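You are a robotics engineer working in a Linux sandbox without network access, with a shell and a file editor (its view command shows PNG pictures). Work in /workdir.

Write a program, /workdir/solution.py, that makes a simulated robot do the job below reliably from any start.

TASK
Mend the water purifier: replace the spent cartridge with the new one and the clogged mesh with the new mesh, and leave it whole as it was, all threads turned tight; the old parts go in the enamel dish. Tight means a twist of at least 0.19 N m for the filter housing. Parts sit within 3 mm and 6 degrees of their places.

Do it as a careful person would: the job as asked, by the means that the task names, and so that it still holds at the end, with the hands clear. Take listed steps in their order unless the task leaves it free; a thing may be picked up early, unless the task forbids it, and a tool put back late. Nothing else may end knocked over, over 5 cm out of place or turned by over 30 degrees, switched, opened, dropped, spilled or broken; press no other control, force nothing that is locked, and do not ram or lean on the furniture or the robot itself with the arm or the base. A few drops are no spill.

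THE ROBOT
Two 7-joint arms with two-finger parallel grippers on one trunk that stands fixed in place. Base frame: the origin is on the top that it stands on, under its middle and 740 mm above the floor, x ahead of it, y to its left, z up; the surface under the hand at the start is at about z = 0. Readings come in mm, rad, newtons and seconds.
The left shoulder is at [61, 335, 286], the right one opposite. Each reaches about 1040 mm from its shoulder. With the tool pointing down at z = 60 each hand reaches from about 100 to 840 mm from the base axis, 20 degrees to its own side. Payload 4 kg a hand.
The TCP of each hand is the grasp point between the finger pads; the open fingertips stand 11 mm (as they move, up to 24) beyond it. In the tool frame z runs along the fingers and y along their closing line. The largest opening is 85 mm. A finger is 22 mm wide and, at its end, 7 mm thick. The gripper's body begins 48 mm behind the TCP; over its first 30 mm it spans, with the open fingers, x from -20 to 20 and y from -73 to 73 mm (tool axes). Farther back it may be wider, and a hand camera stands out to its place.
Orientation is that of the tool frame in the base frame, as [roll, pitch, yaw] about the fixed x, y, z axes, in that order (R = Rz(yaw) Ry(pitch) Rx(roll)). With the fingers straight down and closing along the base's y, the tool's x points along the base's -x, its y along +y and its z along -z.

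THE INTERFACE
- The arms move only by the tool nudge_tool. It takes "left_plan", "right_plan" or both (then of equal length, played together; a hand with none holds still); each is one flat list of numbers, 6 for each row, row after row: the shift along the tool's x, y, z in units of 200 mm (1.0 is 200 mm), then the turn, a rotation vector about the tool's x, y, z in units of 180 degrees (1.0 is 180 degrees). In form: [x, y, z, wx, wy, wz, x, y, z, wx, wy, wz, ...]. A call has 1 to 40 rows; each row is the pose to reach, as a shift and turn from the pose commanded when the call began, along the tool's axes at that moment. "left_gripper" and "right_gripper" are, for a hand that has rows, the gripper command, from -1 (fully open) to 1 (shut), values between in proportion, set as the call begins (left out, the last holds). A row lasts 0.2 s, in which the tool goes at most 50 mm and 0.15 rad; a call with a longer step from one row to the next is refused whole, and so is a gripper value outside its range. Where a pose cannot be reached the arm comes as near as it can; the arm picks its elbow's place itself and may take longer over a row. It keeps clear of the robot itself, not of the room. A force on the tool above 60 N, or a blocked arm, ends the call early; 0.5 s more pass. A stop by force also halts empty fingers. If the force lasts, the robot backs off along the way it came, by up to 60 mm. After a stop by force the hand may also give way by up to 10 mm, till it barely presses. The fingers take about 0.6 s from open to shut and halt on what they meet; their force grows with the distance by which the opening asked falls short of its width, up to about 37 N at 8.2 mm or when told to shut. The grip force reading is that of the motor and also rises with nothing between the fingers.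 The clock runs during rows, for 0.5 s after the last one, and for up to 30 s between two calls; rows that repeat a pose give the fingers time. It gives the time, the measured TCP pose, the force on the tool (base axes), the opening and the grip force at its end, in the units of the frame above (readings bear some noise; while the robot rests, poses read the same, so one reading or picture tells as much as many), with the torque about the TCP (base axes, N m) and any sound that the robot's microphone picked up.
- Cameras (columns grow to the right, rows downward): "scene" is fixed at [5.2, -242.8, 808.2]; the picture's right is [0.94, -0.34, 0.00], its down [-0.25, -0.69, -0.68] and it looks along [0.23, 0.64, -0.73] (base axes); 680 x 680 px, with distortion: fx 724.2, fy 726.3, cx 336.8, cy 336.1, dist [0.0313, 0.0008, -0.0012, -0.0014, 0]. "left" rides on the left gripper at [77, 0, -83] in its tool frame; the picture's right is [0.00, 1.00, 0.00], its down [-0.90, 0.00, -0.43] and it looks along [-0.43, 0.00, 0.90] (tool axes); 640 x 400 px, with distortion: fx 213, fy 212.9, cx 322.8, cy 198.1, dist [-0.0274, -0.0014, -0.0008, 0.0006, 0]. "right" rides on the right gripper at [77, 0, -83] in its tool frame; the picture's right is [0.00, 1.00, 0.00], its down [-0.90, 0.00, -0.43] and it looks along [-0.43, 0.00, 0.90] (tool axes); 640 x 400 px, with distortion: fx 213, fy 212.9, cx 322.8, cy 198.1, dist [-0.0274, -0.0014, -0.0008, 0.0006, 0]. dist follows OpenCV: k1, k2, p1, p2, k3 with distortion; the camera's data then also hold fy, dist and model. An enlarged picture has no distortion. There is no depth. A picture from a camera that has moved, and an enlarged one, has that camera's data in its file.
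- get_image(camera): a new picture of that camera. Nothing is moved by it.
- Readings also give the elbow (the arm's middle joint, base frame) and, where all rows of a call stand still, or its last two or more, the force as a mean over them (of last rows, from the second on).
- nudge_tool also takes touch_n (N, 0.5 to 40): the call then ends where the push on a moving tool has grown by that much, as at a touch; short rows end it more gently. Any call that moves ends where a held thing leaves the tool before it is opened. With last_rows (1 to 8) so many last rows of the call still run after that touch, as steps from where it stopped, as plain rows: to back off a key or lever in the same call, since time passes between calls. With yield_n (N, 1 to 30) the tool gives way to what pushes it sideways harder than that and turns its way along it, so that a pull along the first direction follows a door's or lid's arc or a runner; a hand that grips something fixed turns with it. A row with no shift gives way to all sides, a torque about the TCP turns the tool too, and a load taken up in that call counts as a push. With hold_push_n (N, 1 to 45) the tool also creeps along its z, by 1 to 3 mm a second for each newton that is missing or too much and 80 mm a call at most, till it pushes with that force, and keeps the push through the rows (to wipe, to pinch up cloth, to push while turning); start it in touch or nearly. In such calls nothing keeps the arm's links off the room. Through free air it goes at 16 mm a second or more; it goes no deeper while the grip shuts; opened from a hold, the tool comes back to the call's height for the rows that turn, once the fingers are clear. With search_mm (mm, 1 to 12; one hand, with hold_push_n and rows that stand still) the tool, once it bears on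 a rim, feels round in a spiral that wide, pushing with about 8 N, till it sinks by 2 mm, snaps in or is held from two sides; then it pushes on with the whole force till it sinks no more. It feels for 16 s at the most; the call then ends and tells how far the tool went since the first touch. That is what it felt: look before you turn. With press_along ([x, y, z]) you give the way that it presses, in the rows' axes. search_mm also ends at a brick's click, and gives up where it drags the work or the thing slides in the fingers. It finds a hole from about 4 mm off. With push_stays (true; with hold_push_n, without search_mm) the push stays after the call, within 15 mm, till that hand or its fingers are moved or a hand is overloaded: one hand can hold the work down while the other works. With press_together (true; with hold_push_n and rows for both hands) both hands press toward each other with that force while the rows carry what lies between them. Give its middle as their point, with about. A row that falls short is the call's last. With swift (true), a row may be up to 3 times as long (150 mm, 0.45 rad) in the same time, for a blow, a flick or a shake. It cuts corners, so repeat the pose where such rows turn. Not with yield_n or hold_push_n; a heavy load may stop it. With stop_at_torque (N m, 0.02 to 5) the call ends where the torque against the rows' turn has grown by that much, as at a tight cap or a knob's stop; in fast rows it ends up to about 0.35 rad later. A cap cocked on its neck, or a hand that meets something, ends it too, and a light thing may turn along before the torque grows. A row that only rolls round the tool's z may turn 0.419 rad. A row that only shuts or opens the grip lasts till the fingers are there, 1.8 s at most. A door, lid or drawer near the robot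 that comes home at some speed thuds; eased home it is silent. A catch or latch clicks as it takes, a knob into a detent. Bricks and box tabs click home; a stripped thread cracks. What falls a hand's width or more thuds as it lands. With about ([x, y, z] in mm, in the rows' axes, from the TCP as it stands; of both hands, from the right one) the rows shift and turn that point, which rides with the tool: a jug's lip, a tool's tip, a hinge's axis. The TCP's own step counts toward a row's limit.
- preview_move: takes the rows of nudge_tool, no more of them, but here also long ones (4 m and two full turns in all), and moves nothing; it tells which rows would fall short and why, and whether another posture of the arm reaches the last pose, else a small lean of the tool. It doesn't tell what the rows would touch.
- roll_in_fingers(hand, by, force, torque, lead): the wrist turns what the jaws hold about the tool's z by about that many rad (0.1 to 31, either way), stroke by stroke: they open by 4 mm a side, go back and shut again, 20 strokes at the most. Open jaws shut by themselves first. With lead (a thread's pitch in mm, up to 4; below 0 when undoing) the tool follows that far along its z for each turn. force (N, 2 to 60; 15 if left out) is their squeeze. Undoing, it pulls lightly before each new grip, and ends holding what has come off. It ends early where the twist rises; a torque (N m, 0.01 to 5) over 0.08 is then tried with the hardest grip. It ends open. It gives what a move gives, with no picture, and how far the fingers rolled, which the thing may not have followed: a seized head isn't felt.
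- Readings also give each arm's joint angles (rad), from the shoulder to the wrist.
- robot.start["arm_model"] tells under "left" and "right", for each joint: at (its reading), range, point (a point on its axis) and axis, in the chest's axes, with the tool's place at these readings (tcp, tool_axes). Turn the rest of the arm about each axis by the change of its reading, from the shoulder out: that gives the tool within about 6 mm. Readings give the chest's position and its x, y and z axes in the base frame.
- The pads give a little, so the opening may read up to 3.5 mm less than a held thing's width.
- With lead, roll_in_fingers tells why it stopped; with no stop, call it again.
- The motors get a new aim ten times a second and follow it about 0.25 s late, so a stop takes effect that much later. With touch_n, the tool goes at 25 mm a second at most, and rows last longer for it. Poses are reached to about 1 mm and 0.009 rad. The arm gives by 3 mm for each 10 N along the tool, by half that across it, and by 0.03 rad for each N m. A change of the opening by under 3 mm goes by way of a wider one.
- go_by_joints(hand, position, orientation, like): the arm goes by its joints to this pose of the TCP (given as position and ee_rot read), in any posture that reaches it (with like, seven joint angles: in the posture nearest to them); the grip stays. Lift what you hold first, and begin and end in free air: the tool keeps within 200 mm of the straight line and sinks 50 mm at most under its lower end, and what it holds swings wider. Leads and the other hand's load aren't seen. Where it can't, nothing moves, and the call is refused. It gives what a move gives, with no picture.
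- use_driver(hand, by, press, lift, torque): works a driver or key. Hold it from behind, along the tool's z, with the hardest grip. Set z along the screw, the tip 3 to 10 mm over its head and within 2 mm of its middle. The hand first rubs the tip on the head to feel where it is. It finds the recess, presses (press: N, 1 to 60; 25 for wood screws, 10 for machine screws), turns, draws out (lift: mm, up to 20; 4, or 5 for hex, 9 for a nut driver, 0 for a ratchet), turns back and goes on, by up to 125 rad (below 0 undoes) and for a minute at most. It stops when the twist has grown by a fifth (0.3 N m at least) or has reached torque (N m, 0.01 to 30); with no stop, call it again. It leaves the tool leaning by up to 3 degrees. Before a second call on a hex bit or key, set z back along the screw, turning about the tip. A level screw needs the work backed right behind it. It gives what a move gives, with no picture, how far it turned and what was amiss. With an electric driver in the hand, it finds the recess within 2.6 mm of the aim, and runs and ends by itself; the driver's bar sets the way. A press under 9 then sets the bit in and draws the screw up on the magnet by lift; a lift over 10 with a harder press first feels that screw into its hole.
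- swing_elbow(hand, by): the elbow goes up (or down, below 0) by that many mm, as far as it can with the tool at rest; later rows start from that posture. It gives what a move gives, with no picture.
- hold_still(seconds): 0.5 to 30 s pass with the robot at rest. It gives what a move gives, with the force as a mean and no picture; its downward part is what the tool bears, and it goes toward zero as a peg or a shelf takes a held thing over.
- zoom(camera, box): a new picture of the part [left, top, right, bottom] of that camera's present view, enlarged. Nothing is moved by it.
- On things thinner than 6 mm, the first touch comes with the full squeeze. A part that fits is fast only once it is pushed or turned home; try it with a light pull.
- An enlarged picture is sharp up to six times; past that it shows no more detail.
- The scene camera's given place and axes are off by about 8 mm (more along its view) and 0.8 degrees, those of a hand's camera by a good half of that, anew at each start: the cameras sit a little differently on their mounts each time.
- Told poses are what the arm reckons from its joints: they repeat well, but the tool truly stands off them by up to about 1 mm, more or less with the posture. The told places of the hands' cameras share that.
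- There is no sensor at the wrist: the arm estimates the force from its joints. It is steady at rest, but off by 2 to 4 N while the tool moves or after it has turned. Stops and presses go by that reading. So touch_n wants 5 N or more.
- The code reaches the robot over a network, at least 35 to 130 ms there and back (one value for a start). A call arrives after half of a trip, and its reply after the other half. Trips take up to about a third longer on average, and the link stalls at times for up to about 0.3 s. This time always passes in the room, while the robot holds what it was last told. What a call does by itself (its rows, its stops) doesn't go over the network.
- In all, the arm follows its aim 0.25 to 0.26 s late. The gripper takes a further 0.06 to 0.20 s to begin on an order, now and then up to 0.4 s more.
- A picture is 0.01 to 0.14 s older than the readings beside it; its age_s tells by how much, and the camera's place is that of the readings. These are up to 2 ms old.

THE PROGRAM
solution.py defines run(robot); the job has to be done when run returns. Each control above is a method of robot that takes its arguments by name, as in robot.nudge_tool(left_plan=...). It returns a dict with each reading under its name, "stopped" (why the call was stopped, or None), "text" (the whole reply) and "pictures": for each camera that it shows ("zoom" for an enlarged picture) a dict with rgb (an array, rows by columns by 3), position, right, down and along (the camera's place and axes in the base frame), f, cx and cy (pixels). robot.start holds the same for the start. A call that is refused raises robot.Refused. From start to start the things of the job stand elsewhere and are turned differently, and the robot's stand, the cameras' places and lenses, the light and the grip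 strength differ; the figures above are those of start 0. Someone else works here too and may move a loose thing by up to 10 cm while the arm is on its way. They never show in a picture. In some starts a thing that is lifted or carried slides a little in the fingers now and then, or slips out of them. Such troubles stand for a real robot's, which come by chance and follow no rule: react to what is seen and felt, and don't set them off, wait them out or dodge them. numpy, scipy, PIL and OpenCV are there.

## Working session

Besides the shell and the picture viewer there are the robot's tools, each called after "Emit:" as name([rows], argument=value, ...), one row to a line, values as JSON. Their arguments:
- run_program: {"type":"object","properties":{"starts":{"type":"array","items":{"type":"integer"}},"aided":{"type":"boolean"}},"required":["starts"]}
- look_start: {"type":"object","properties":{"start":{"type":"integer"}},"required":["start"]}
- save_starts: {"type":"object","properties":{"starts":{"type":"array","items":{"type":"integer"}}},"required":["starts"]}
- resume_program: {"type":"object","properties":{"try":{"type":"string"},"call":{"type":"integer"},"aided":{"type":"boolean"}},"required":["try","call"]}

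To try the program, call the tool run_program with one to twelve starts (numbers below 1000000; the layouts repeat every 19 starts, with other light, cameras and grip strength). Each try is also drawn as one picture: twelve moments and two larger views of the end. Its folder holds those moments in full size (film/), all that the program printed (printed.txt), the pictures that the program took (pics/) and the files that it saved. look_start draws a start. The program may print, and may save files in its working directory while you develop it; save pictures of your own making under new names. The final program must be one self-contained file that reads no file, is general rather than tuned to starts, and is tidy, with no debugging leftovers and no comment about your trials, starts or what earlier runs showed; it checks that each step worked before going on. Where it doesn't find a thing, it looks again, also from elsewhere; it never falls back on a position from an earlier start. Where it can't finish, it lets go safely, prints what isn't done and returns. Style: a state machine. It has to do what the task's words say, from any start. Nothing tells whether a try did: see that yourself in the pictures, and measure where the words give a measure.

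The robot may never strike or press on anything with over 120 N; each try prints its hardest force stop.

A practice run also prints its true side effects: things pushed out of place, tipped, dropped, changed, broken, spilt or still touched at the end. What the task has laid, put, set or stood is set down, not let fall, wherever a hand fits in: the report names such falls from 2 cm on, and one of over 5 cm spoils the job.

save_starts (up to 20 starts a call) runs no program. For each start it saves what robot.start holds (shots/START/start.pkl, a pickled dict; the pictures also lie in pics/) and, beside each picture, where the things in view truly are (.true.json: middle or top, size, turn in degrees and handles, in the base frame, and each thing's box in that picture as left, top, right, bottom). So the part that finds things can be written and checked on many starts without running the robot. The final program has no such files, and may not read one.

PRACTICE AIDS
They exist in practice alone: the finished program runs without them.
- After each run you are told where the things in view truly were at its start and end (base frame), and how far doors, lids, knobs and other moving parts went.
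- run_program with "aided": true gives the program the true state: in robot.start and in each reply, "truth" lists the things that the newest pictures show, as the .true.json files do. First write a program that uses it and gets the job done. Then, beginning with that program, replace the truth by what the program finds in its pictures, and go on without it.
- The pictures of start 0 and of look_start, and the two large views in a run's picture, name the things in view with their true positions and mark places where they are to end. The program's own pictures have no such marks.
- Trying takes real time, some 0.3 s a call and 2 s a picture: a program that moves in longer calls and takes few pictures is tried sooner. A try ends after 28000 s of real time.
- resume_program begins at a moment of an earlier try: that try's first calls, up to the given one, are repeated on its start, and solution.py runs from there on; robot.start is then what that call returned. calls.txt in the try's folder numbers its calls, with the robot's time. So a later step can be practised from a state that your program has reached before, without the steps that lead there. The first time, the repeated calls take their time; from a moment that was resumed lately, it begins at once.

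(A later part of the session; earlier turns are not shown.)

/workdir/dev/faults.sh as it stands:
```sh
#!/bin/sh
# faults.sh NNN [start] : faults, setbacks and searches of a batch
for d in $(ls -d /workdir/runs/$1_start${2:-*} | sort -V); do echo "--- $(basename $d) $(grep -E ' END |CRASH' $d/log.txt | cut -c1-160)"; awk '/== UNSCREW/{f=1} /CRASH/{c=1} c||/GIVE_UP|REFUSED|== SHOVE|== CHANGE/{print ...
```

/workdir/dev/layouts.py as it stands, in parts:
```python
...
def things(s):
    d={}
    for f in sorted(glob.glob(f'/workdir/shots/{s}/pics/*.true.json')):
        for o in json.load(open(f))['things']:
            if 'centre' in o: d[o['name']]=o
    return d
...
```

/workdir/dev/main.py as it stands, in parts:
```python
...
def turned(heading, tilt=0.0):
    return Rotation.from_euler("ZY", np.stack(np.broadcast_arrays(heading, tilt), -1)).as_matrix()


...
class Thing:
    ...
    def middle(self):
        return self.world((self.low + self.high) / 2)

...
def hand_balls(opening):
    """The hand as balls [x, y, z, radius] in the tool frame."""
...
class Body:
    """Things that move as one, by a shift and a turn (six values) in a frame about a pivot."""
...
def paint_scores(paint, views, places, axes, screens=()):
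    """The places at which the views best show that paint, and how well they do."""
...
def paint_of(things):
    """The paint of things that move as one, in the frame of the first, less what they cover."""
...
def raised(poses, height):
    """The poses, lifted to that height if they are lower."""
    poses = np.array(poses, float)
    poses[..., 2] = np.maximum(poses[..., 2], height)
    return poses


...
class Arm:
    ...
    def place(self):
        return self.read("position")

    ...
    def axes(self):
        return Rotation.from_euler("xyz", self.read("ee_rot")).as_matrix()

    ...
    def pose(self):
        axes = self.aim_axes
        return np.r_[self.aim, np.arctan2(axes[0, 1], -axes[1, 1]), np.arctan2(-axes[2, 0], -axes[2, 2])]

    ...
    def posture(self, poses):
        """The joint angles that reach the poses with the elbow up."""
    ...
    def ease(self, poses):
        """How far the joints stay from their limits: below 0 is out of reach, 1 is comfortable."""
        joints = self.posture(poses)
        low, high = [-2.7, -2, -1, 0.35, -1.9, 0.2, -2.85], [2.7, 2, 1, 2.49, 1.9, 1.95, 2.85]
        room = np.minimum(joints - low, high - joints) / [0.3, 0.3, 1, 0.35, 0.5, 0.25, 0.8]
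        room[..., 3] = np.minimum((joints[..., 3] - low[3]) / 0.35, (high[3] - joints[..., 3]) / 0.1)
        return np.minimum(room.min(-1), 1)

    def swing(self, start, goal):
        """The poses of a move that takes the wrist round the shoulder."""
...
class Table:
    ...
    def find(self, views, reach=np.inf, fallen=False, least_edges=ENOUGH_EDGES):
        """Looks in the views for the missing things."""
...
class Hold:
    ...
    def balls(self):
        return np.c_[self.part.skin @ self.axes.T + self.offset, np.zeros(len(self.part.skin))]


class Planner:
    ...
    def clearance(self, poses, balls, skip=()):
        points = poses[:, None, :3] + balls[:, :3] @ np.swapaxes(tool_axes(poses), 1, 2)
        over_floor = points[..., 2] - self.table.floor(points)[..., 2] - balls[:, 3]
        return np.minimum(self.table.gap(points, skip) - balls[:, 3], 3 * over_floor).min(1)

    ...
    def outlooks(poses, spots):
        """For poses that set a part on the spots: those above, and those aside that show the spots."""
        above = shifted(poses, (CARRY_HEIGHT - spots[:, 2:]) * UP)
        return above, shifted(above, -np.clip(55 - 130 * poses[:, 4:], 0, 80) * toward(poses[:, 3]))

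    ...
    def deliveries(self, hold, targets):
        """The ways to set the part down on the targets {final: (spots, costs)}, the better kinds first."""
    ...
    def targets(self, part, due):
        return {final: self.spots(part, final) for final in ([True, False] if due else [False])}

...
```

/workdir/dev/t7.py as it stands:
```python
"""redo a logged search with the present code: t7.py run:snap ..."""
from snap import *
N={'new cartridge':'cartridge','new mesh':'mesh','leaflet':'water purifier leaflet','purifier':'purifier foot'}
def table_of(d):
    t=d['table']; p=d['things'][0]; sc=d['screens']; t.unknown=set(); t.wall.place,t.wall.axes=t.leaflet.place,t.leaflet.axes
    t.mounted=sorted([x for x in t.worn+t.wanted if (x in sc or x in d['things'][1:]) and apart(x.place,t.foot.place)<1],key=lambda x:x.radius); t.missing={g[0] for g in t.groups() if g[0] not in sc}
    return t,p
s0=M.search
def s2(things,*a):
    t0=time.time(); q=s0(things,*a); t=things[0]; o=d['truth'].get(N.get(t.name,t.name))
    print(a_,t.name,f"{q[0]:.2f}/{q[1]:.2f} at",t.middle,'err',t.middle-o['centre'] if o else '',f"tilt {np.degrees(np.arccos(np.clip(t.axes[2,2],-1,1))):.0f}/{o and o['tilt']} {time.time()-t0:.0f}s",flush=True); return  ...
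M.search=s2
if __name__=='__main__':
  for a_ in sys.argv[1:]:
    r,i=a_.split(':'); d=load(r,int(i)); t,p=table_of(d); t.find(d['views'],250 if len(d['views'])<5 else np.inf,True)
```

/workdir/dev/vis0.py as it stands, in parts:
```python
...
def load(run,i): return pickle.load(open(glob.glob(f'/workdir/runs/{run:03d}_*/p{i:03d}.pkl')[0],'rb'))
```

Emit:
run_program(starts=[133,134,135,136,137,138,139,140], aided=true)

```text
start 133: the program ran to its end; ended at 794 s after 481 calls; force stops 0; side effects: purifier spent was dropped, not set down; picture: runs/022_start133/film.png
truly, at the start (base frame, mm): purifier foot middle [177.0, 160.0, 56.0], turned -89.0 degrees; cartridge middle [349.0, 188.0, 51.0], turned -157.0 degrees; mesh middle [316.0, 118.0, 40.0], turned -151.0 degrees; filter housing middle [175.0, 180.0, 92.0], turned -89.0 degrees; enamel dish top [291.0, 385.0, 4.0], turned -92.0 degrees; water purifier leaflet middle [535.0, 134.0, 133.0], turned -98.0 degrees; enamel dish middle [291.0, 385.0, 15.0], turned -92.0 degrees; blue tray middle [273.0, -86.0, 6.0], turned -92.0 degrees
truly, at the end (base frame, mm): purifier foot middle [176.0, 160.0, 56.0], turned -89.0 degrees; cartridge middle [349.0, 188.0, 51.0], turned -157.0 degrees; mesh middle [316.0, 118.0, 40.0], turned -151.0 degrees; retainer middle [67.0, 180.0, 9.0], turned -10.0 degrees; filter housing middle [283.0, -72.0, 66.0], turned -163.0 degrees; spent cartridge middle [295.0, 393.0, 23.0], turned -92.0 degrees; clogged mesh middle [289.0, 344.0, 44.0], turned 23.0 degrees; enamel dish top [291.0, 385.0, 4.0], turned -92.0 degrees; enamel dish middle [291.0, 385.0, 15.0], turned -92.0 degrees; water purifier leaflet middle [535.0, 134.0, 133.0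], turned -98.0 degrees; blue tray middle [273.0, -86.0, 6.0], turned -92.0 degrees

start 134: the program ran to its end; ended at 1199 s after 737 calls; force stops 0; side effects: none; picture: runs/022_start134/film.png
truly, at the start (base frame, mm): purifier foot middle [147.0, -101.0, 56.0], turned -81.0 degrees; cartridge middle [201.0, -339.0, 51.0], turned -126.0 degrees; mesh middle [326.0, -196.0, 40.0], turned -87.0 degrees; filter housing middle [143.0, -81.0, 92.0], turned -81.0 degrees; enamel dish top [262.0, 110.0, 4.0], turned -97.0 degrees; water purifier leaflet middle [524.0, -77.0, 133.0], turned -79.0 degrees; blue tray middle [295.0, -305.0, 6.0], turned -90.0 degrees; enamel dish middle [262.0, 110.0, 15.0], turned -97.0 degrees
truly, at the end (base frame, mm): purifier foot middle [146.0, -101.0, 56.0], turned -83.0 degrees; mesh middle [142.0, -81.0, 70.0], turned 4.0 degrees; filter housing middle [142.0, -81.0, 92.0], turned 81.0 degrees; spent cartridge middle [257.0, 71.0, 55.0], turned -116.0 degrees; clogged mesh middle [265.0, 150.0, 44.0], turned -87.0 degrees; water purifier leaflet middle [525.0, -77.0, 133.0], turned -78.0 degrees; blue tray middle [295.0, -305.0, 6.0], turned -90.0 degrees; enamel dish middle [262.0, 110.0, 15.0], turned -97.0 degrees

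start 135: the program ran to its end; ended at 1107 s after 699 calls; force stops 0; side effects: purifier spent was dropped, not set down; picture: runs/022_start135/film.png
truly, at the start (base frame, mm): purifier foot middle [218.0, 56.0, 56.0], turned -70.0 degrees; cartridge middle [266.0, -173.0, 55.0], turned -95.0 degrees; mesh middle [278.0, -286.0, 40.0], turned 17.0 degrees; filter housing middle [210.0, 75.0, 92.0], turned -70.0 degrees; enamel dish top [269.0, 290.0, 4.0], turned -105.0 degrees; water purifier leaflet middle [527.0, 82.0, 133.0], turned -93.0 degrees; enamel dish middle [269.0, 290.0, 15.0], turned -105.0 degrees; blue tray middle [295.0, -155.0, 6.0], turned -90.0 degrees
truly, at the end (base frame, mm): purifier foot middle [218.0, 56.0, 56.0], turned -70.0 degrees; cartridge middle [210.0, 74.0, 81.0], turned -153.0 degrees; mesh middle [210.0, 74.0, 70.0], turned 83.0 degrees; filter housing middle [210.0, 74.0, 92.0], turned -114.0 degrees; spent cartridge middle [261.0, 333.0, 23.0], turned -113.0 degrees; clogged mesh middle [270.0, 254.0, 44.0], turned -86.0 degrees; enamel dish top [269.0, 291.0, 4.0], turned -106.0 degrees; blue tray middle [295.0, -155.0, 6.0], turned -90.0 degrees; water purifier leaflet middle [527.0, 82.0, 133.0], turned -93.0 degrees

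start 136: the program ran to its end; ended at 546 s after 319 calls; force stops 0; side effects: none; picture: runs/022_start136/film.png
truly, at the start (base frame, mm): purifier foot middle [248.0, 184.0, 56.0], turned -120.0 degrees; cartridge middle [102.0, -180.0, 51.0], turned 10.0 degrees; mesh middle [308.0, 47.0, 40.0], turned 33.0 degrees; filter housing middle [257.0, 202.0, 92.0], turned -120.0 degrees; enamel dish top [460.0, 293.0, 4.0], turned -138.0 degrees; water purifier leaflet middle [462.0, -61.0, 133.0], turned -143.0 degrees; blue tray middle [167.0, -23.0, 6.0], turned -135.0 degrees; enamel dish middle [460.0, 293.0, 15.0], turned -138.0 degrees
truly, at the end (base frame, mm): purifier foot middle [250.0, 184.0, 56.0], turned -119.0 degrees; cartridge middle [103.0, -180.0, 51.0], turned 10.0 degrees; mesh middle [308.0, 47.0, 40.0], turned 33.0 degrees; retainer middle [186.0, 311.0, 9.0], turned 19.0 degrees; filter housing middle [186.0, -14.0, 66.0], turned -164.0 degrees; spent cartridge middle [489.0, 320.0, 55.0], turned 129.0 degrees; clogged mesh middle [429.0, 266.0, 44.0], turned 94.0 degrees; enamel dish top [460.0, 293.0, 4.0], turned -138.0 degrees; blue tray middle [167.0, -23.0, 6.0], turned -135.0 degrees; water purifier leaflet middle [462.0, -61.0, 133.0], turned -143.0 degrees

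start 137: the program ran to its end; ended at 1064 s after 660 calls; force stops 0; side effects: none; picture: runs/022_start137/film.png
truly, at the start (base frame, mm): purifier foot middle [206.0, 38.0, 56.0], turned -86.0 degrees; cartridge middle [368.0, 83.0, 51.0], turned -53.0 degrees; mesh middle [286.0, -190.0, 44.0], turned 97.0 degrees; filter housing middle [203.0, 58.0, 92.0], turned -86.0 degrees; enamel dish top [272.0, 255.0, 4.0], turned -76.0 degrees; water purifier leaflet middle [539.0, 42.0, 133.0], turned -83.0 degrees; enamel dish middle [272.0, 255.0, 15.0], turned -76.0 degrees; blue tray middle [260.0, -179.0, 6.0], turned -70.0 degrees
truly, at the end (base frame, mm): purifier foot middle [205.0, 41.0, 56.0], turned -86.0 degrees; cartridge middle [202.0, 61.0, 81.0], turned -1.0 degrees; mesh middle [202.0, 61.0, 70.0], turned 129.0 degrees; filter housing middle [202.0, 61.0, 92.0], turned -9.0 degrees; spent cartridge middle [281.0, 214.0, 23.0], turned 101.0 degrees; clogged mesh middle [262.0, 294.0, 44.0], turned -97.0 degrees; enamel dish top [272.0, 255.0, 4.0], turned -76.0 degrees; blue tray middle [260.0, -179.0, 6.0], turned -70.0 degrees; water purifier leaflet middle [539.0, 42.0, 133.0], turned -83.0 degrees

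start 138: the program ran to its end; ended at 1541 s after 1143 calls; force stops 0; side effects: none; picture: runs/022_start138/film.png
truly, at the start (base frame, mm): purifier foot middle [157.0, 110.0, 56.0], turned -94.0 degrees; cartridge middle [132.0, -164.0, 51.0], turned 8.0 degrees; mesh middle [283.0, 38.0, 40.0], turned 26.0 degrees; filter housing middle [157.0, 130.0, 92.0], turned -94.0 degrees; enamel dish top [209.0, 345.0, 4.0], turned -88.0 degrees; water purifier leaflet middle [504.0, 113.0, 133.0], turned -93.0 degrees; blue tray middle [221.0, -129.0, 6.0], turned -76.0 degrees; enamel dish middle [209.0, 345.0, 15.0], turned -88.0 degrees
truly, at the end (base frame, mm): purifier foot middle [157.0, 112.0, 56.0], turned -95.0 degrees; cartridge middle [157.0, 132.0, 81.0], turned 164.0 degrees; mesh middle [157.0, 132.0, 70.0], turned 94.0 degrees; retainer middle [157.0, 132.0, 131.0], turned -27.0 degrees; filter housing middle [299.0, 98.0, 62.0], turned 37.0 degrees; spent cartridge middle [208.0, 384.0, 55.0], turned -72.0 degrees; clogged mesh middle [212.0, 306.0, 44.0], turned -72.0 degrees; enamel dish top [209.0, 345.0, 4.0], turned -88.0 degrees; water purifier leaflet middle [505.0, 114.0, 133.0], turned -93.0 degrees; blue tray middle [221.0, -129.0, 6.0], turned -76.0 degrees; enamel dish middle [209.0, 345.0, 15.0], turned -88.0 degrees

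start 139: the program ran to its end; ended at 1050 s after 634 calls; force stops 0; side effects: none; picture: runs/022_start139/film.png
truly, at the start (base frame, mm): purifier foot middle [189.0, 61.0, 56.0], turned -93.0 degrees; cartridge middle [136.0, -166.0, 51.0], turned 172.0 degrees; mesh middle [140.0, -89.0, 40.0], turned -155.0 degrees; filter housing middle [189.0, 81.0, 92.0], turned -93.0 degrees; enamel dish top [302.0, 271.0, 4.0], turned -76.0 degrees; water purifier leaflet middle [531.0, 43.0, 133.0], turned -88.0 degrees; blue tray middle [320.0, -156.0, 6.0], turned -97.0 degrees; enamel dish middle [302.0, 271.0, 15.0], turned -76.0 degrees
truly, at the end (base frame, mm): purifier foot middle [188.0, 63.0, 56.0], turned -93.0 degrees; cartridge middle [187.0, 83.0, 81.0], turned -143.0 degrees; mesh middle [187.0, 83.0, 70.0], turned -177.0 degrees; filter housing middle [187.0, 83.0, 92.0], turned -92.0 degrees; spent cartridge middle [293.0, 311.0, 55.0], turned 22.0 degrees; clogged mesh middle [312.0, 233.0, 44.0], turned -93.0 degrees; enamel dish top [302.0, 271.0, 4.0], turned -76.0 degrees; blue tray middle [320.0, -156.0, 6.0], turned -97.0 degrees; water purifier leaflet middle [532.0, 43.0, 133.0], turned -88.0 degrees

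start 140: the program ran to its end; ended at 1071 s after 675 calls; force stops 0; side effects: none; picture: runs/022_start140/film.png
truly, at the start (base frame, mm): purifier foot middle [138.0, 141.0, 56.0], turned -98.0 degrees; cartridge middle [308.0, 79.0, 51.0], turned 160.0 degrees; mesh middle [286.0, 179.0, 40.0], turned -32.0 degrees; filter housing middle [139.0, 161.0, 92.0], turned -98.0 degrees; enamel dish top [271.0, 379.0, 4.0], turned -90.0 degrees; water purifier leaflet middle [543.0, 150.0, 133.0], turned -90.0 degrees; enamel dish middle [271.0, 379.0, 15.0], turned -90.0 degrees; blue tray middle [255.0, -70.0, 6.0], turned -82.0 degrees
truly, at the end (base frame, mm): purifier foot middle [136.0, 140.0, 56.0], turned -100.0 degrees; cartridge middle [139.0, 160.0, 81.0], turned -10.0 degrees; mesh middle [139.0, 160.0, 70.0], turned 71.0 degrees; filter housing middle [138.0, 160.0, 92.0], turned -144.0 degrees; spent cartridge middle [287.0, 417.0, 55.0], turned 139.0 degrees; clogged mesh middle [270.0, 338.0, 44.0], turned 127.0 degrees; enamel dish top [271.0, 379.0, 4.0], turned -90.0 degrees; blue tray middle [255.0, -70.0, 6.0], turned -82.0 degrees
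```

```bash
cd /workdir; sh dev/faults.sh 022 '13[3568]' 26; for s in 133 136 138; do grep -v '^ *$' runs/022_start$s/printed.txt | tail -3 | cut -c1-200; done
```

```text
--- 022_start133   794 END ['the spent cartridge is not in the dish', 'the new cartridge is not fitted', 'the new mesh is not fitted', 'the retainer is not fitted', 'the filter 
324 SHIFT enamel dish [6.5,84,0.0]
326 SB the arm fell short
370 SB things have been moved
391 s71 4 v056 q[0.68,0.87] 2s blue tray [282,-85,0.0] yaw88.1 err[9.4,0.5,-0.5] tilt0 yaw-92
444 s92 4 v066 q[0.88,0.69] 2s enamel dish [291,385,0.0] yaw88.0 err[0.4,0.4,-0.5] tilt0 yaw-92
491 DROP spent cartridge at [208,377,239]
510 s118 3 v080 q[0.67,0.83] 8s spent cartridge [246,396,22] err[1.6,1.1,-0.1] tilt90
510 == SHOVE spent cartridge (after call 313, real 799s cpu 94s 317MB)
510 SB the spent cartridge is out of reach
533 s128 4 v084 q[0.64,0.82] 7s spent cartridge [245,395,22] err[1.2,1.2,-0.1] tilt90
533 == SHOVE spent cartridge (after call 328, real 826s cpu 102s 317MB)
533 SB the spent cartridge is out of reach
557 s137 4 v088 q[0.65,0.82] 14s spent cartridge [245,396,22] err[1.3,1.1,-0.1] tilt90
557 == SHOVE spent cartridge (after call 343, real 863s cpu 111s 317MB)
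557 SB the spent cartridge is out of reach
582 s146 4 v092 q[0.66,0.80] 7s spent cartridge [245,395,22] err[1.2,1.1,-0.1] tilt90
582 == SHOVE spent cartridge (after call 358, real 893s cpu 120s 317MB)
582 SB the spent cartridge is out of reach
606 s155 4 v096 q[0.63,0.82] 10s spent cartridge [245,396,22] err[1.1,1.3,-0.1] tilt90
606 == SHOVE spent cartridge (after call 373, real 926s cpu 129s 317MB)
606 SB the spent cartridge is out of reach
631 s164 4 v100 q[0.65,0.84] 11s spent cartridge [245,395,22] err[1.2,1.0,-0.1] tilt90
631 == SHOVE spent cartridge (after call 388, real 958s cpu 138s 317MB)
631 SB the spent cartridge is out of reach
656 s173 4 v104 q[0.65,0.84] 9s spent cartridge [245,395,22] err[1.4,1.3,-0.1] tilt90
656 == SHOVE spent cartridge (after call 403, real 986s cpu 148s 317MB)
--- 022_start135  1107 END []
124 SHIFT purifier [33,-2.9,0.0]
128 SB things have been moved
147 s15 4 v022 q[0.78,0.73] 9s purifier [210,75,0.0] yaw-69.8 err[1.6,1.1,0.0] tilt0 yaw-70
386 DROP spent cartridge at [195,219,240]
410 s71 4 v061 q[0.67,0.89] 7s spent cartridge [225,256,22] err[1.0,0.3,-0.1] tilt90
476 s92 4 v074 q[0.62,0.83] 11s spent cartridge [307,313,22] err[-0.2,1.1,-0.1] tilt90
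507 DROP new cartridge at [271,-139,239]
524 s107 4 v082 q[0.69,0.63] 16s new cartridge [239,-139,32] err[-0.5,-0.1,-3.4] tilt100
588 s123 4 v095 q[0.71,0.58] 7s new cartridge [424,-202,18] err[0.5,-0.5,-0.1] tilt90
613 SB things have been moved
634 s135 4 v102 q[0.65,0.92] 2s blue tray [294,-154,0.0] yaw89.8 err[-0.4,0.2,-0.5] tilt0 yaw-90
756 SB things have been moved
773 s178 4 v130 q[0.54,0.50] 15s new mesh [187,-278,0.0] err[1.5,1.6,0.0] tilt0
878 SHIFT filter housing [-27,-9.9,0.0]
882 SB things have been moved
902 s218 4 v159 q[0.82,0.68] 6s filter housing [354,111,0.0] err[0.3,0.7,0.0] tilt0
--- 022_start136   546 END ['the new cartridge is not fitted', 'the new mesh is not fitted', 'the retainer is not fitted', 'the filter housing is not fitted', 'the housing has n
267 DROP retainer off at [223,230,190]
287 s38 4 v033 q[0.64,0.70] 7s retainer [215,229,30] err[-1.4,1.7,0.0] tilt0
441 SHIFT new cartridge [29,-49,0.0]
446 SB things have been moved
456 s100 1 v067 q[0.71,0.73] 1s new cartridge [100,-178,0.0] err[-2.0,1.1,-0.5] tilt0
479 SB no place for the new cartridge is within reach
483 SB no place for the new cartridge is within reach
487 SB no place for the new cartridge is within reach
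491 SB no place for the new cartridge is within reach
495 SB no place for the new cartridge is within reach
499 SB no place for the new cartridge is within reach
503 SB no place for the new cartridge is within reach
506 SB no place for the new cartridge is within reach
510 SB no place for the new cartridge is within reach
514 SB no place for the new cartridge is within reach
518 SB no place for the new cartridge is within reach
522 SB no place for the new cartridge is within reach
526 SB no place for the new cartridge is within reach
526 == GIVE_UP new cartridge (after call 312, real 884s cpu 119s 292MB)
--- 022_start138  1541 END ['the filter housing is not fitted', 'the housing has not been turned tight']
335 SHIFT purifier [10,19,0.0]
339 SB things have been moved
353 s66 4 v053 q[0.65,0.67] 5s purifier [157,130,0.0] yaw-94.8 err[0.9,-1.0,0.0] tilt0 yaw-95
422 DROP new cartridge at [140,-127,240]
436 s98 3 v070 q[0.72,0.81] 5s new cartridge [168,-120,22] err[0.7,-1.7,-0.1] tilt90
461 s113 4 v075 q[0.58,0.92] 2s blue tray [221,-130,0.0] yaw104.0 err[0.1,-1.0,-0.5] tilt0 yaw-76
476 SB things have been moved
493 s130 3 v081 q[0.64,0.88] 2s purifier [157,130,0.0] yaw-95.2 err[1.3,-0.2,0.0] tilt0 yaw-95
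493 s131 3 v081 q[0.83,0.58] 3s enamel dish [210,343,0.0] yaw91.2 err[1.0,-1.6,-0.5] tilt0 yaw-88
613 SHIFT purifier [-23,29,0.0]
618 SB things have been moved
628 s193 3 v114 q[0.70,0.75] 4s purifier [157,130,0.0] yaw-95.0 err[1.2,-0.7,0.0] tilt0 yaw-95
726 DROP filter housing on at [235,142,258]
738 s234 3 v140 q[0.52,0.81] 8s filter housing [452,92,30] err[59,-32,0.1] tilt90
830 SB the filter housing does not go down
840 s262 2 v158 q[0.59,0.28] 4s purifier [158,131,0.0] yaw-96.0 err[2.0,0.1,0.0] tilt0 yaw-95
900 SB the filter housing does not go down
915 s277 3 v174 q[0.61,0.30] 5s purifier [157,131,0.0] yaw-94.9 err[0.8,-0.2,0.0] tilt0 yaw-95
981 SB the filter housing does not go down
995 s298 3 v190 q[0.60,0.30] 5s purifier [157,130,0.0] yaw-95.0 err[1.3,-0.2,0.0] tilt0 yaw-95
1057 SB the filter housing does not go down
1069 s313 3 v206 q[0.61,0.31] 5s purifier [157,131,0.0] yaw-95.0 err[1.1,-0.2,0.0] tilt0 yaw-95
1139 SB the filter housing does not go down
1153 s334 3 v222 q[0.60,0.30] 4s purifier [157,130,0.0] yaw-94.8 err[1.0,-0.3,0.0] tilt0 yaw-95
1214 SB the filter housing does not go down
1229 s349 3 v238 q[0.61,0.30] 5s purifier [157,130,0.0] yaw-94.8 err[1.0,-0.3,0.0] tilt0 yaw-95
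SHOVE: the spent cartridge is out of reach
SHOVE: the spent cartridge is out of reach
Not done: the spent cartridge is not in the dish; the new cartridge is not fitted; the new mesh is not fitted; the retainer is not fitted; the filter housing is not fitted; the housing has not been tu
CARRY: no place for the new cartridge is within reach
The new cartridge is set down where it is: no place for the new cartridge is within reach
Not done: the new cartridge is not fitted; the new mesh is not fitted; the retainer is not fitted; the filter housing is not fitted; the housing has not been turned tight
SET_DOWN: the filter housing does not go down
SET_DOWN: the filter housing does not go down
Not done: the filter housing is not fitted; the housing has not been turned tight
```

```bash
cd /workdir; awk '$1>=456&&$1<=484' runs/022_start136/log.txt | cut -c1-330 | awk '/preview SHORT/{if(++n>2)next}1'; echo; awk '$1>=738&&$1<=800' runs/022_start138/log.txt | grep -v refresh | cut -c1-170
```

```text
  456   #261 nudge {plan:22} [-20.8,-135.6,270.7] h-3.014 l-0.005 F[-4.4,-3.9,0.8] Tz-0.37 w67.6 g0 q3 -0.39 
  456 s100 SEARCH 1 views to v067 q[0.71,0.73] 1s new cartridge [100.0,-178.9,0.0] ax[0.000,0.000,1.000] err[-2.0,1.1,-0.5] tilt0
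  456 s101 refresh v067 q0.71 d[0.0,0.0,0.0] new cartridge [100.0,-178.9,0.0] ax[0.000,0.000,1.000] err[-2.0,1.1,-0.5] tilt0
  456 == FETCH new cartridge (after call 262, real 781s cpu 104s 292MB)
  456 PLAN grip h82 dinf lean0.75 cost1.0 [100.03,-178.90,82.00,2.75,0.75]
  460   #264 nudge {plan:9} [100.4,-180.3,180.1] h2.747 l0.759 F[-4.9,-2.2,-0.4] Tz0.08 w67.6 g0 q3 -0.60 
  463   #265 go_by {} [100.0,-179.1,179.8] h2.745 l0.756 F[-4.2,-3.9,0.1] Tz0.2 w67.6 g0 q3 -0.08 
  464   #266 nudge {plan:1,gripper:-0.29} [99.9,-179.0,179.8] h2.744 l0.747 F[-3.9,-3.8,0.1] Tz0.14 w55.6 g0 q3 -0.08 
  464 s102 refresh v068 q0.85 d[0.6,-2.1,0.0] leaflet [461.4,-62.2,0.0] yaw-142.7 err[-0.6,-1.2,-0.5] tilt0 yaw-143
  464 s103 refresh v068 q0.68 d[0.6,-1.1,0.0] new cartridge [100.6,-180.0,0.0] ax[0.000,0.000,1.000] err[-1.4,0.0,-0.5] tilt0
  464 s104 refresh v068 q0.74 d[-3.9,-5.1,0.0] filter housing [183.0,-15.5,3.8] ax[0.000,0.000,1.000] err[-3.0,-1.5,-0.2] tilt0
  464 s105 measure v069 q0.72 d[1.1,-0.4,-1.1] new cartridge [101.7,-180.3,-1.1] ax[0.000,0.000,1.000] err[-0.3,-0.3,-1.6] tilt0
  466   #269 nudge {plan:3} [101.8,-180.3,179.6] h2.754 l0.751 F[-5.0,-3.4,0.2] Tz0.16 w55.6 g0 q3 -0.08 
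  469   #270 nudge {plan:14,touch_n:7} [102.0,-179.9,130.7] h2.745 l0.752 F[0.8,-0.0,-0.2] Tz0.07 w55.6 g0 q3 -0.04 
  469 s106 refresh v070 q0.73 d[0.2,-0.0,0.0] new cartridge [101.9,-180.4,-1.1] ax[0.000,0.000,1.000] err[-0.1,-0.4,-1.6] tilt0
  469 s107 refresh v070 q0.63 d[0.3,-0.0,0.0] filter housing [183.2,-15.5,3.8] ax[0.000,0.000,1.000] err[-2.8,-1.5,-0.2] tilt0
  472   #272 nudge {plan:13,touch_n:7} [101.6,-180.3,82.7] h2.753 l0.751 F[-0.3,-0.1,-0.9] Tz-0.01 w55.6 g0 q3 -0.02 
  474   #273 nudge {plan:3} [101.4,-180.5,80.7] h2.754 l0.750 F[-0.7,-0.1,-0.8] Tz-0.01 w55.6 g0 q3 -0.02 
  475   #274 nudge {plan:1,gripper:1.0} [101.3,-180.4,80.8] h2.746 l0.751 F[-1.0,-0.2,-0.8] Tz0.03 w37.2 g38 q3 -0.02 
  479   #275 nudge {plan:16} [101.8,-180.6,239.9] h2.747 l0.750 F[-0.6,-0.3,-2.1] Tz-0.14 w37.2 g39 q3 -0.08 
  479 == CARRY new cartridge (after call 275, real 805s cpu 105s 292MB)
  479 s108 measure_hold v071 q0.71 d[-0.2,-0.4,-0.1] new cartridge [102.2,-181.5,158.1] ax[0.016,0.004,1.000] err[-0.0,-0.3,-1.4] tilt0
  479 !! SETBACK no place for the new cartridge is within reach
  479 == RECOVER new cartridge (after call 276, real 807s cpu 106s 292MB)
  482   #277 hold_ {seconds:1} [101.9,-180.6,239.8] h2.747 l0.750 F[-0.6,-0.2,-2.2] Tz-0.13 w37.2 g39 q3 -0.08 
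  483   #278 nudge {plan:3} [102.0,-179.8,240.6] h2.747 l0.750 F[-0.8,-1.0,-2.1] Tz-0.06 w37.2 g39 q3 -0.08 
  483 == CARRY new cartridge (after call 278, real 811s cpu 106s 292MB)
  483 s109 measure_hold v072 q0.73 d[-0.1,0.1,-0.3] new cartridge [102.5,-180.7,159.1] ax[0.015,0.003,1.000] err[0.2,-0.5,-0.4] tilt0
  483 !! SETBACK no place for the new cartridge is within reach
  483 == RECOVER new cartridge (after call 279, real 815s cpu 108s 292MB)

  738   #489 nudge {plan:9} [171.0,195.5,271.1] h0.061 l-0.000 F[1.2,-0.8,2.3] Tz-0.01 w56.6 g0 q3 0.08 
  738 s234 SEARCH 3 views to v140 q[0.52,0.81] 8s filter housing [452.4,92.3,30.1] ax[-0.885,0.466,0.000] err[59.6,-32.8,0.1] tilt90
  738 == FETCH filter housing (after call 490, real 1132s cpu 146s 318MB)
  738 PLAN grip h100 dinf lean1.0 cost1.3 [364.07,139.05,30.14,5.80,-0.57]
  749   #492 nudge {plan:8} [364.4,139.4,179.8] h-0.485 l-0.571 F[0.8,-3.6,1.3] Tz0.31 w56.6 g0 q3 0.44 
  750   #493 nudge {plan:1,gripper:-0.81} [364.4,139.4,179.7] h-0.485 l-0.571 F[0.7,-3.6,0.6] Tz0.27 w76.8 g0 q3 0.44 
  750 s243 measure v142 q0.40 d[-4.4,0.4,0.1] filter housing [453.5,91.3,34.5] ax[-0.881,0.473,0.001] err[60.9,-33.3,4.6] tilt90
  752   #496 nudge {plan:3} [365.6,139.3,180.1] h-0.495 l-0.567 F[-0.4,-1.9,0.5] Tz0.3 w76.8 g0 q3 0.43 
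  756   #497 nudge {plan:21,touch_n:7} [365.4,138.6,94.5] h-0.494 l-0.569 F[2.0,-1.7,1.1] Tz0.03 w76.8 g0 q3 0.43 
  760   #499 nudge {plan:15,touch_n:7} [365.6,137.9,36.6] h-0.493 l-0.567 F[-1.3,1.3,-0.7] Tz-0.04 w76.8 g0 q3 0.42 
  761   #500 nudge {plan:3} [365.2,139.4,34.7] h-0.493 l-0.578 F[-1.3,2.4,-0.6] Tz-0.21 w76.8 g0 q3 0.43 
  762   #501 nudge {plan:3} [365.4,138.1,34.6] h-0.492 l-0.567 F[-0.8,0.7,-0.1] Tz-0.06 w76.8 g0 q3 0.42 
  764   #502 nudge {plan:3} [365.9,139.1,34.6] h-0.492 l-0.567 F[-0.5,1.2,-0.3] Tz-0.17 w76.8 g0 q3 0.42 
  765   #503 nudge {plan:1,gripper:1.0} [365.5,139.3,34.5] h-0.486 l-0.569 F[-0.1,1.9,-0.7] Tz-0.17 w60.0 g35 q3 0.42 
  769   #504 nudge {plan:15} [364.8,138.4,186.9] h-0.486 l-0.569 F[0.3,0.2,-0.9] Tz-0.08 w60.0 g36 q3 0.44 
  769 == CARRY filter housing (after call 504, real 1162s cpu 148s 318MB)
  769 s245 measure_hold v144 q0.27 d[-0.2,1.9,-0.4] filter housing [452.4,89.9,186.7] ax[-0.876,0.481,-0.023] err[61.1,-34.3,2.3] tilt90
  769 PLAN deliver finalTrue tilt0.00 cost0.8 [157.36,130.92,139.55,5.50,1.00]
  774   #507 nudge {plan:22} [157.7,131.8,258.5] h-0.790 l1.000 F[-0.9,6.1,0.9] Tz0.67 w60.0 g36 q3 0.08 
  774 s246 measure_hold v145 q0.29 d[4.8,-0.5,0.5] filter housing [161.5,128.5,157.5] ax[-0.030,0.044,0.999] err[5.6,-3.7,-70.6] tilt180
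  774 s250 measure_purifier v147 q0.64 d[0.6,-0.4,0.0] purifier [158.0,130.5,-0.0] yaw-94.9 err[1.8,-0.7,0.0] tilt0 yaw-95 | retainer err[0.0,-1.5,0.0] tilt0
  774 == SET_DOWN filter housing (after call 510, real 1174s cpu 150s 318MB)
  776   #511 nudge {plan:3} [157.7,130.5,258.8] h-0.789 l1.000 F[-0.7,4.6,-0.9] Tz0.43 w60.0 g36 q3 0.08 
  778   #512 nudge {plan:5,touch_n:7} [158.4,131.0,247.8] h-0.780 l1.000 F[0.5,3.0,0.7] Tz0.23 w60.0 g35 q3 0.07 
  778 s251 measure_hold v148 q0.32 d[-6.5,1.4,-2.3] filter housing [152.9,134.4,149.5] ax[0.037,-0.019,0.999] err[0.2,-0.8,-67.5] tilt180
  779   #515 nudge {plan:3} [157.9,130.3,244.4] h-0.788 l1.000 F[-0.3,0.3,-1.3] Tz0.04 w60.0 g35 q3 0.07 
  786   #516 nudge {plan:40,touch_n:7} [157.9,130.8,170.6] h-0.790 l1.000 F[-0.8,-0.5,2.6] Tz-0.21 w60.0 g36 q3 0.04 {'stopped': "stopped in row 33 (right hand): touch"}
  788   #517 nudge {plan:18,touch_n:7} [158.0,130.8,170.7] h-0.790 l1.000 F[1.5,-0.6,0.3] Tz0.0 w60.0 g35 q3 0.04 {'stopped': "stopped in row 3 (right hand): touch"}
  788 s255 measure_hold v150 q0.28 d[-9.8,0.1,-3.0] filter housing [151.3,137.7,73.1] ax[0.036,-0.024,0.999] err[-1.5,2.2,-67.0] tilt180
  789   #519 nudge {plan:3} [157.4,131.2,176.1] h-0.786 l1.003 F[1.1,0.8,-1.5] Tz0.01 w60.0 g36 q3 0.04 
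  790   #520 nudge {plan:3} [158.5,130.6,175.5] h-0.786 l1.003 F[0.8,1.0,-1.3] Tz0.16 w60.0 g36 q3 0.04 
  792   #521 nudge {plan:20,touch_n:7} [158.4,130.3,170.5] h-0.786 l1.004 F[1.7,-0.4,2.4] Tz0.18 w60.0 g36 q3 0.04 {'stopped': "stopped in row 4 (right hand): touch"}
  793   #522 nudge {plan:18,touch_n:7} [158.5,130.3,170.5] h-0.786 l1.004 F[-0.2,0.0,-0.6] Tz-0.15 w60.0 g35 q3 0.04 {'stopped': "stopped in row 3 (right hand): touch"}
  793 s256 measure_hold v151 q0.29 d[16.7,-0.0,2.8] filter housing [170.5,119.0,67.1] ax[-0.102,0.107,0.989] err[9.2,-7.4,-73.6] tilt180
  794   #524 nudge {plan:3} [158.6,130.8,177.0] h-0.784 l1.002 F[0.0,0.6,-2.5] Tz-0.26 w60.0 g35 q3 0.04 
  795   #525 nudge {plan:3} [158.6,130.7,173.5] h-0.786 l1.002 F[-1.0,1.4,-3.1] Tz-0.09 w60.0 g35 q3 0.04 
  796   #526 nudge {plan:3} [159.3,131.4,174.8] h-0.784 l1.004 F[-1.3,0.9,-2.2] Tz-0.11 w60.0 g35 q3 0.03 
  798   #527 nudge {plan:3} [159.3,131.5,174.8] h-0.785 l0.993 F[-1.6,-0.2,-3.3] Tz-0.29 w60.0 g36 q3 0.04 
  799   #528 nudge {plan:20,touch_n:7} [159.4,132.3,170.8] h-0.784 l0.996 F[1.2,-0.7,1.0] Tz0.1 w60.0 g35 q3 0.03 {'stopped': "stopped in row 5 (right hand): touch"}
  800   #529 nudge {plan:18,touch_n:7} [159.4,132.3,170.8] h-0.784 l0.995 F[0.2,-0.3,0.4] Tz-0.05 w60.0 g36 q3 0.03 {'stopped': "stopped in row 3 (right hand): touch"}
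  800 s257 measure_hold v152 q0.27 d[16.6,0.1,2.8] filter housing [171.5,120.0,67.5] ax[-0.106,0.120,0.987] err[9.0,-8.6,-73.3] tilt179
```

```bash
cd /workdir/dev; python snap.py 022_start138 v138 v139 234 243 245 v146
```

```text
(no output)
```

View /workdir/view/a.png

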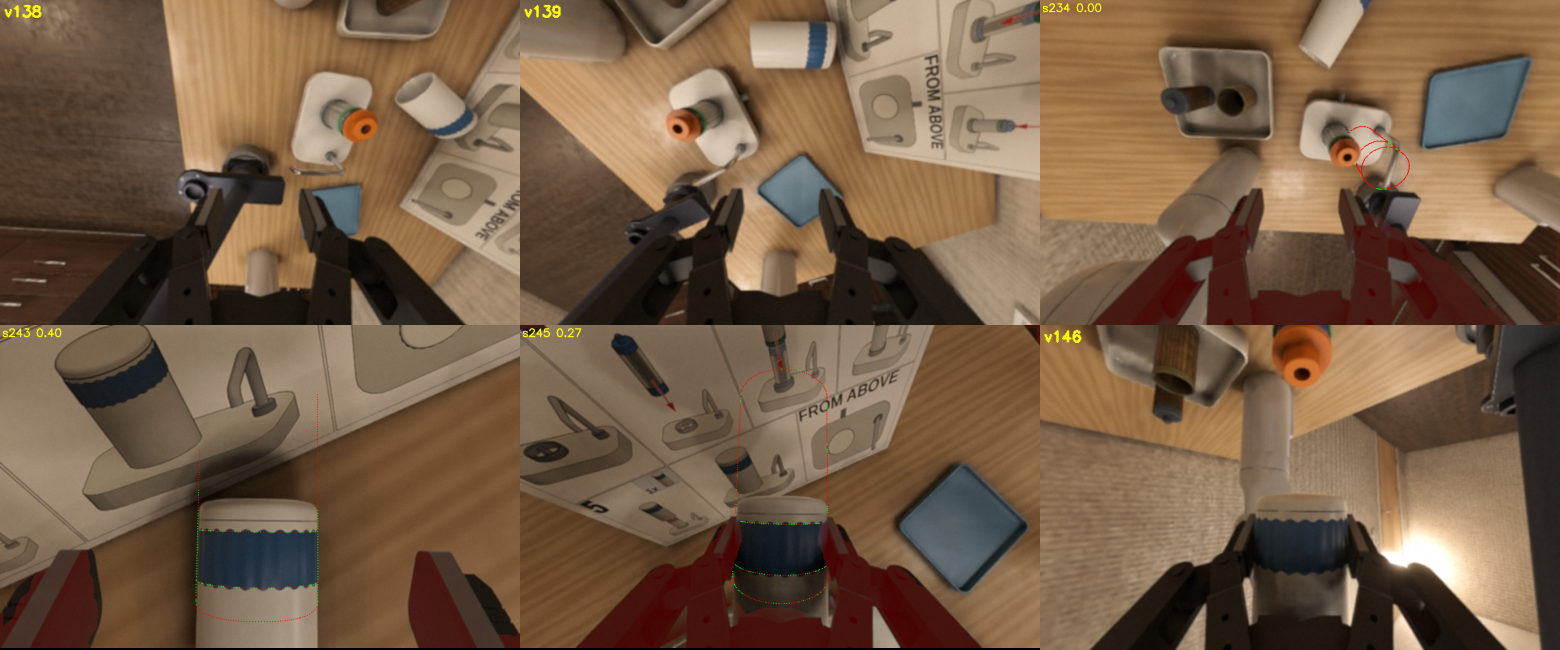

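```bash
cd /workdir/dev; cat > /tmp/m.py <<'EOF'
import t7
from t7 import *
f0=M.fit
def f2(body,views,screens,span):
    t=body.things[0]; m0=t.middle; c0=paint_scores(paint_of([t]),views,t.place[None],t.axes)[1][0]; q=f0(body,views,screens,span)
    print(m0.round(),f'{c0:.2f} ->',t.middle.round(),t.axes[:,2].round(2),f'{q:.2f}', f"{paint_scores(paint_of([t]),views,t.place[None],t.axes,screens)[1][0]:.2f}"); return q
M.fit=f2
t7.a_='x'; d=t7.d=load('022_start138',234); t,p=table_of(d); print(d['truth']['filter housing']); t.find(d['views'],250,True)
o=d['truth']['filter housing']; p.axes=turned(np.arctan2(-.466,.885),np.pi/2); p.place=np.array(o['centre'])-62*p.axes[:,2]
f2(Body([p],p.middle),d['views'],d['screens'],(10,10,0,0,0,.14))
EOF
python - < /tmp/m.py; cat > /tmp/m.py <<'EOF'
from util import *
import glob
job=pickle.load(open('../runs/022_start136/snap/job0275_carry.pkl','rb')); t=job.table; P=job.planner; arm=job.arm
for v in t.overviews: v.rgb=cv2.imread('../runs/022_start136/snap/'+v.file)[:,:,::-1].copy()
hold=job.hold; balls=np.vstack([hand_balls(arm.opening),hold.balls()]); start=arm.pose
print('start',start.round(2),arm.ease(start),arm.posture(start).round(2),P.clearance(start[None],balls))
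for i,dl in enumerate(P.deliveries(hold,P.targets(hold.part,True))):
    if i%12: continue
    above,aside=P.outlooks(dl.pose[None],dl.spot[None]); goal=aside[0]; print(dl.final,goal.round(2),arm.posture(goal).round(2))
    for h in (0,280,360):
        way=arm.swing(raised(start,h),raised(goal,h)); e=arm.ease(way); print('  ',h,e.min().round(2),arm.posture(way[e.argmin()]).round(2),P.clearance(way,balls).min().round())
EOF
python - < /tmp/m.py
```

```text
{'name': 'filter housing', 'centre': [338.0, 154.0, 30.0], 'size': [60.0, 60.0, 124.0], 'yaw': 62.0, 'tilt': 90, 'foot_top_z': [-1.0, 62.0], 'n': 490}
[396. 116.  30.] 0.82 -> [398. 121.  30.] [-0.88  0.47  0.  ] 0.52 0.81
[396. 116.  30.] 0.82 -> [397. 122.  27.] [-0.89  0.46  0.06] 0.56 0.81
[396. 107.  30.] 0.80 -> [396. 118.  30.] [-0.86  0.52  0.  ] 0.47 0.82
[396. 107.  30.] 0.80 -> [396. 121.  27.] [-0.88  0.47  0.06] 0.54 0.81
[396. 130.  30.] 0.76 -> [398. 122.  30.] [-0.89  0.46  0.  ] 0.52 0.81
[396. 130.  30.] 0.76 -> [397. 123.  27.] [-0.89  0.45  0.07] 0.55 0.81
[392.  98.  30.] 0.70 -> [395.  97.  30.] [-0.56  0.83  0.  ] 0.19 0.69
[392.  98.  30.] 0.70 -> [396.  98.  27.] [-0.56  0.82  0.04] 0.20 0.67
[396. 143.  30.] 0.69 -> [402. 135.  30.] [-0.98  0.2   0.  ] 0.28 0.76
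[396. 143.  30.] 0.69 -> [398. 132.  28.] [-0.95  0.29  0.08] 0.34 0.78
[396. 152.  30.] 0.65 -> [396. 152.  30.] [-0.99 -0.14  0.  ] 0.18 0.63
[396. 152.  30.] 0.65 -> [394. 150.  26.] [-0.99 -0.05  0.16] 0.23 0.68
[396. 170.  30.] 0.58 -> [392. 164.  30.] [-0.8 -0.6  0. ] 0.22 0.46
[396. 170.  30.] 0.58 -> [391. 161.  26.] [-0.82 -0.54  0.19] 0.21 0.52
[378.  94.  30.] 0.56 -> [383.  88.  30.] [-0.39  0.92  0.  ] 0.17 0.56
[378.  94.  30.] 0.56 -> [367.  97.  27.] [0.01 1.   0.07] 0.24 0.31
[387. 179.  30.] 0.53 -> [390. 166.  30.] [-0.76 -0.65  0.  ] 0.21 0.45
[387. 179.  30.] 0.53 -> [385. 168.  35.] [-0.76 -0.63  0.16] 0.23 0.49
[387. 170.  30.] 0.50 -> [384. 166.  30.] [-0.46 -0.89  0.  ] 0.22 0.41
[387. 170.  30.] 0.50 -> [385. 165.  30.] [-0.42 -0.89 -0.14] 0.25 0.30
[365.  85.  30.] 0.47 -> [371.  98.  30.] [-0.47  0.88  0.  ] 0.15 0.55
[365.  85.  30.] 0.47 -> [376.  85.  33.] [-0.38  0.92 -0.14] 0.16 0.54
[356.  85.  30.] 0.45 -> [364.  80.  30.] [-0.14  0.99  0.  ] 0.20 0.37
[356.  85.  30.] 0.45 -> [363.  81.  23.] [-0.11  0.99  0.07] 0.23 0.39
[374. 188.  30.] 0.44 -> [371. 173.  30.] [-0.44 -0.9   0.  ] 0.20 0.33
[374. 188.  30.] 0.44 -> [371. 175.  29.] [-0.45 -0.84  0.31] 0.25 0.39
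[342. 125.  62.] 0.43 -> [350. 139.  62.] [0. 0. 1.] 0.16 0.43
[342. 125.  62.] 0.43 -> [345. 141.  63.] [ 0.01 -0.15  0.99] 0.20 0.42
[351. 148.  62.] 0.41 -> [350. 142.  62.] [0. 0. 1.] 0.21 0.42
[351. 148.  62.] 0.41 -> [357. 142.  51.] [ 0.23 -0.18  0.96] 0.27 0.28
x filter housing 0.52/0.81 at [397.6  121.2   30.14] err [ 59.6  -32.8    0.14] tilt 90/90 7s
[338. 154.  30.] 0.40 -> [338. 153.  30.] [ 0.88 -0.47  0.  ] 0.89 0.40
start [ 101.3  -180.4   239.92    2.75    0.75] 1.0 [2.16 0.16 0.   2.25 0.39 1.4  0.38] [48.79]
True [257.95 203.88 239.92   6.09   0.75] [ 0.88  0.91  0.    0.9  -0.65  1.71 -1.04]
   0 0.93 [ 1.15  0.72  0.    1.29 -0.48  1.72 -0.65] -66.0
   280 0.56 [ 1.21  0.65  0.    1.3  -0.44  1.81 -0.62] -66.0
   360 -0.27 [ 1.37  0.48  0.    1.33 -0.33  2.02 -0.47] -66.0
False [ 76.91 185.67 239.92   3.73   0.75] [1.95 0.45 0.   1.8  0.95 0.96 1.18]
   0 1.0 [2.14 0.2  0.   2.21 0.47 1.38 0.46] -60.0
   280 1.0 [2.14 0.12 0.   2.13 0.46 1.51 0.53] -60.0
   360 0.72 [2.14 0.01 0.   1.96 0.47 1.77 0.66] -60.0
False [454.82 114.1  239.92   2.95   0.75] [1.2  0.63 0.   1.47 0.87 1.08 1.3 ]
   0 1.0 [2.07 0.21 0.   2.19 0.46 1.39 0.46] -58.0
   280 1.0 [2.07 0.13 0.   2.12 0.45 1.52 0.52] -58.0
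   360 0.69 [2.07 0.02 0.   1.94 0.46 1.78 0.65] -58.0
```

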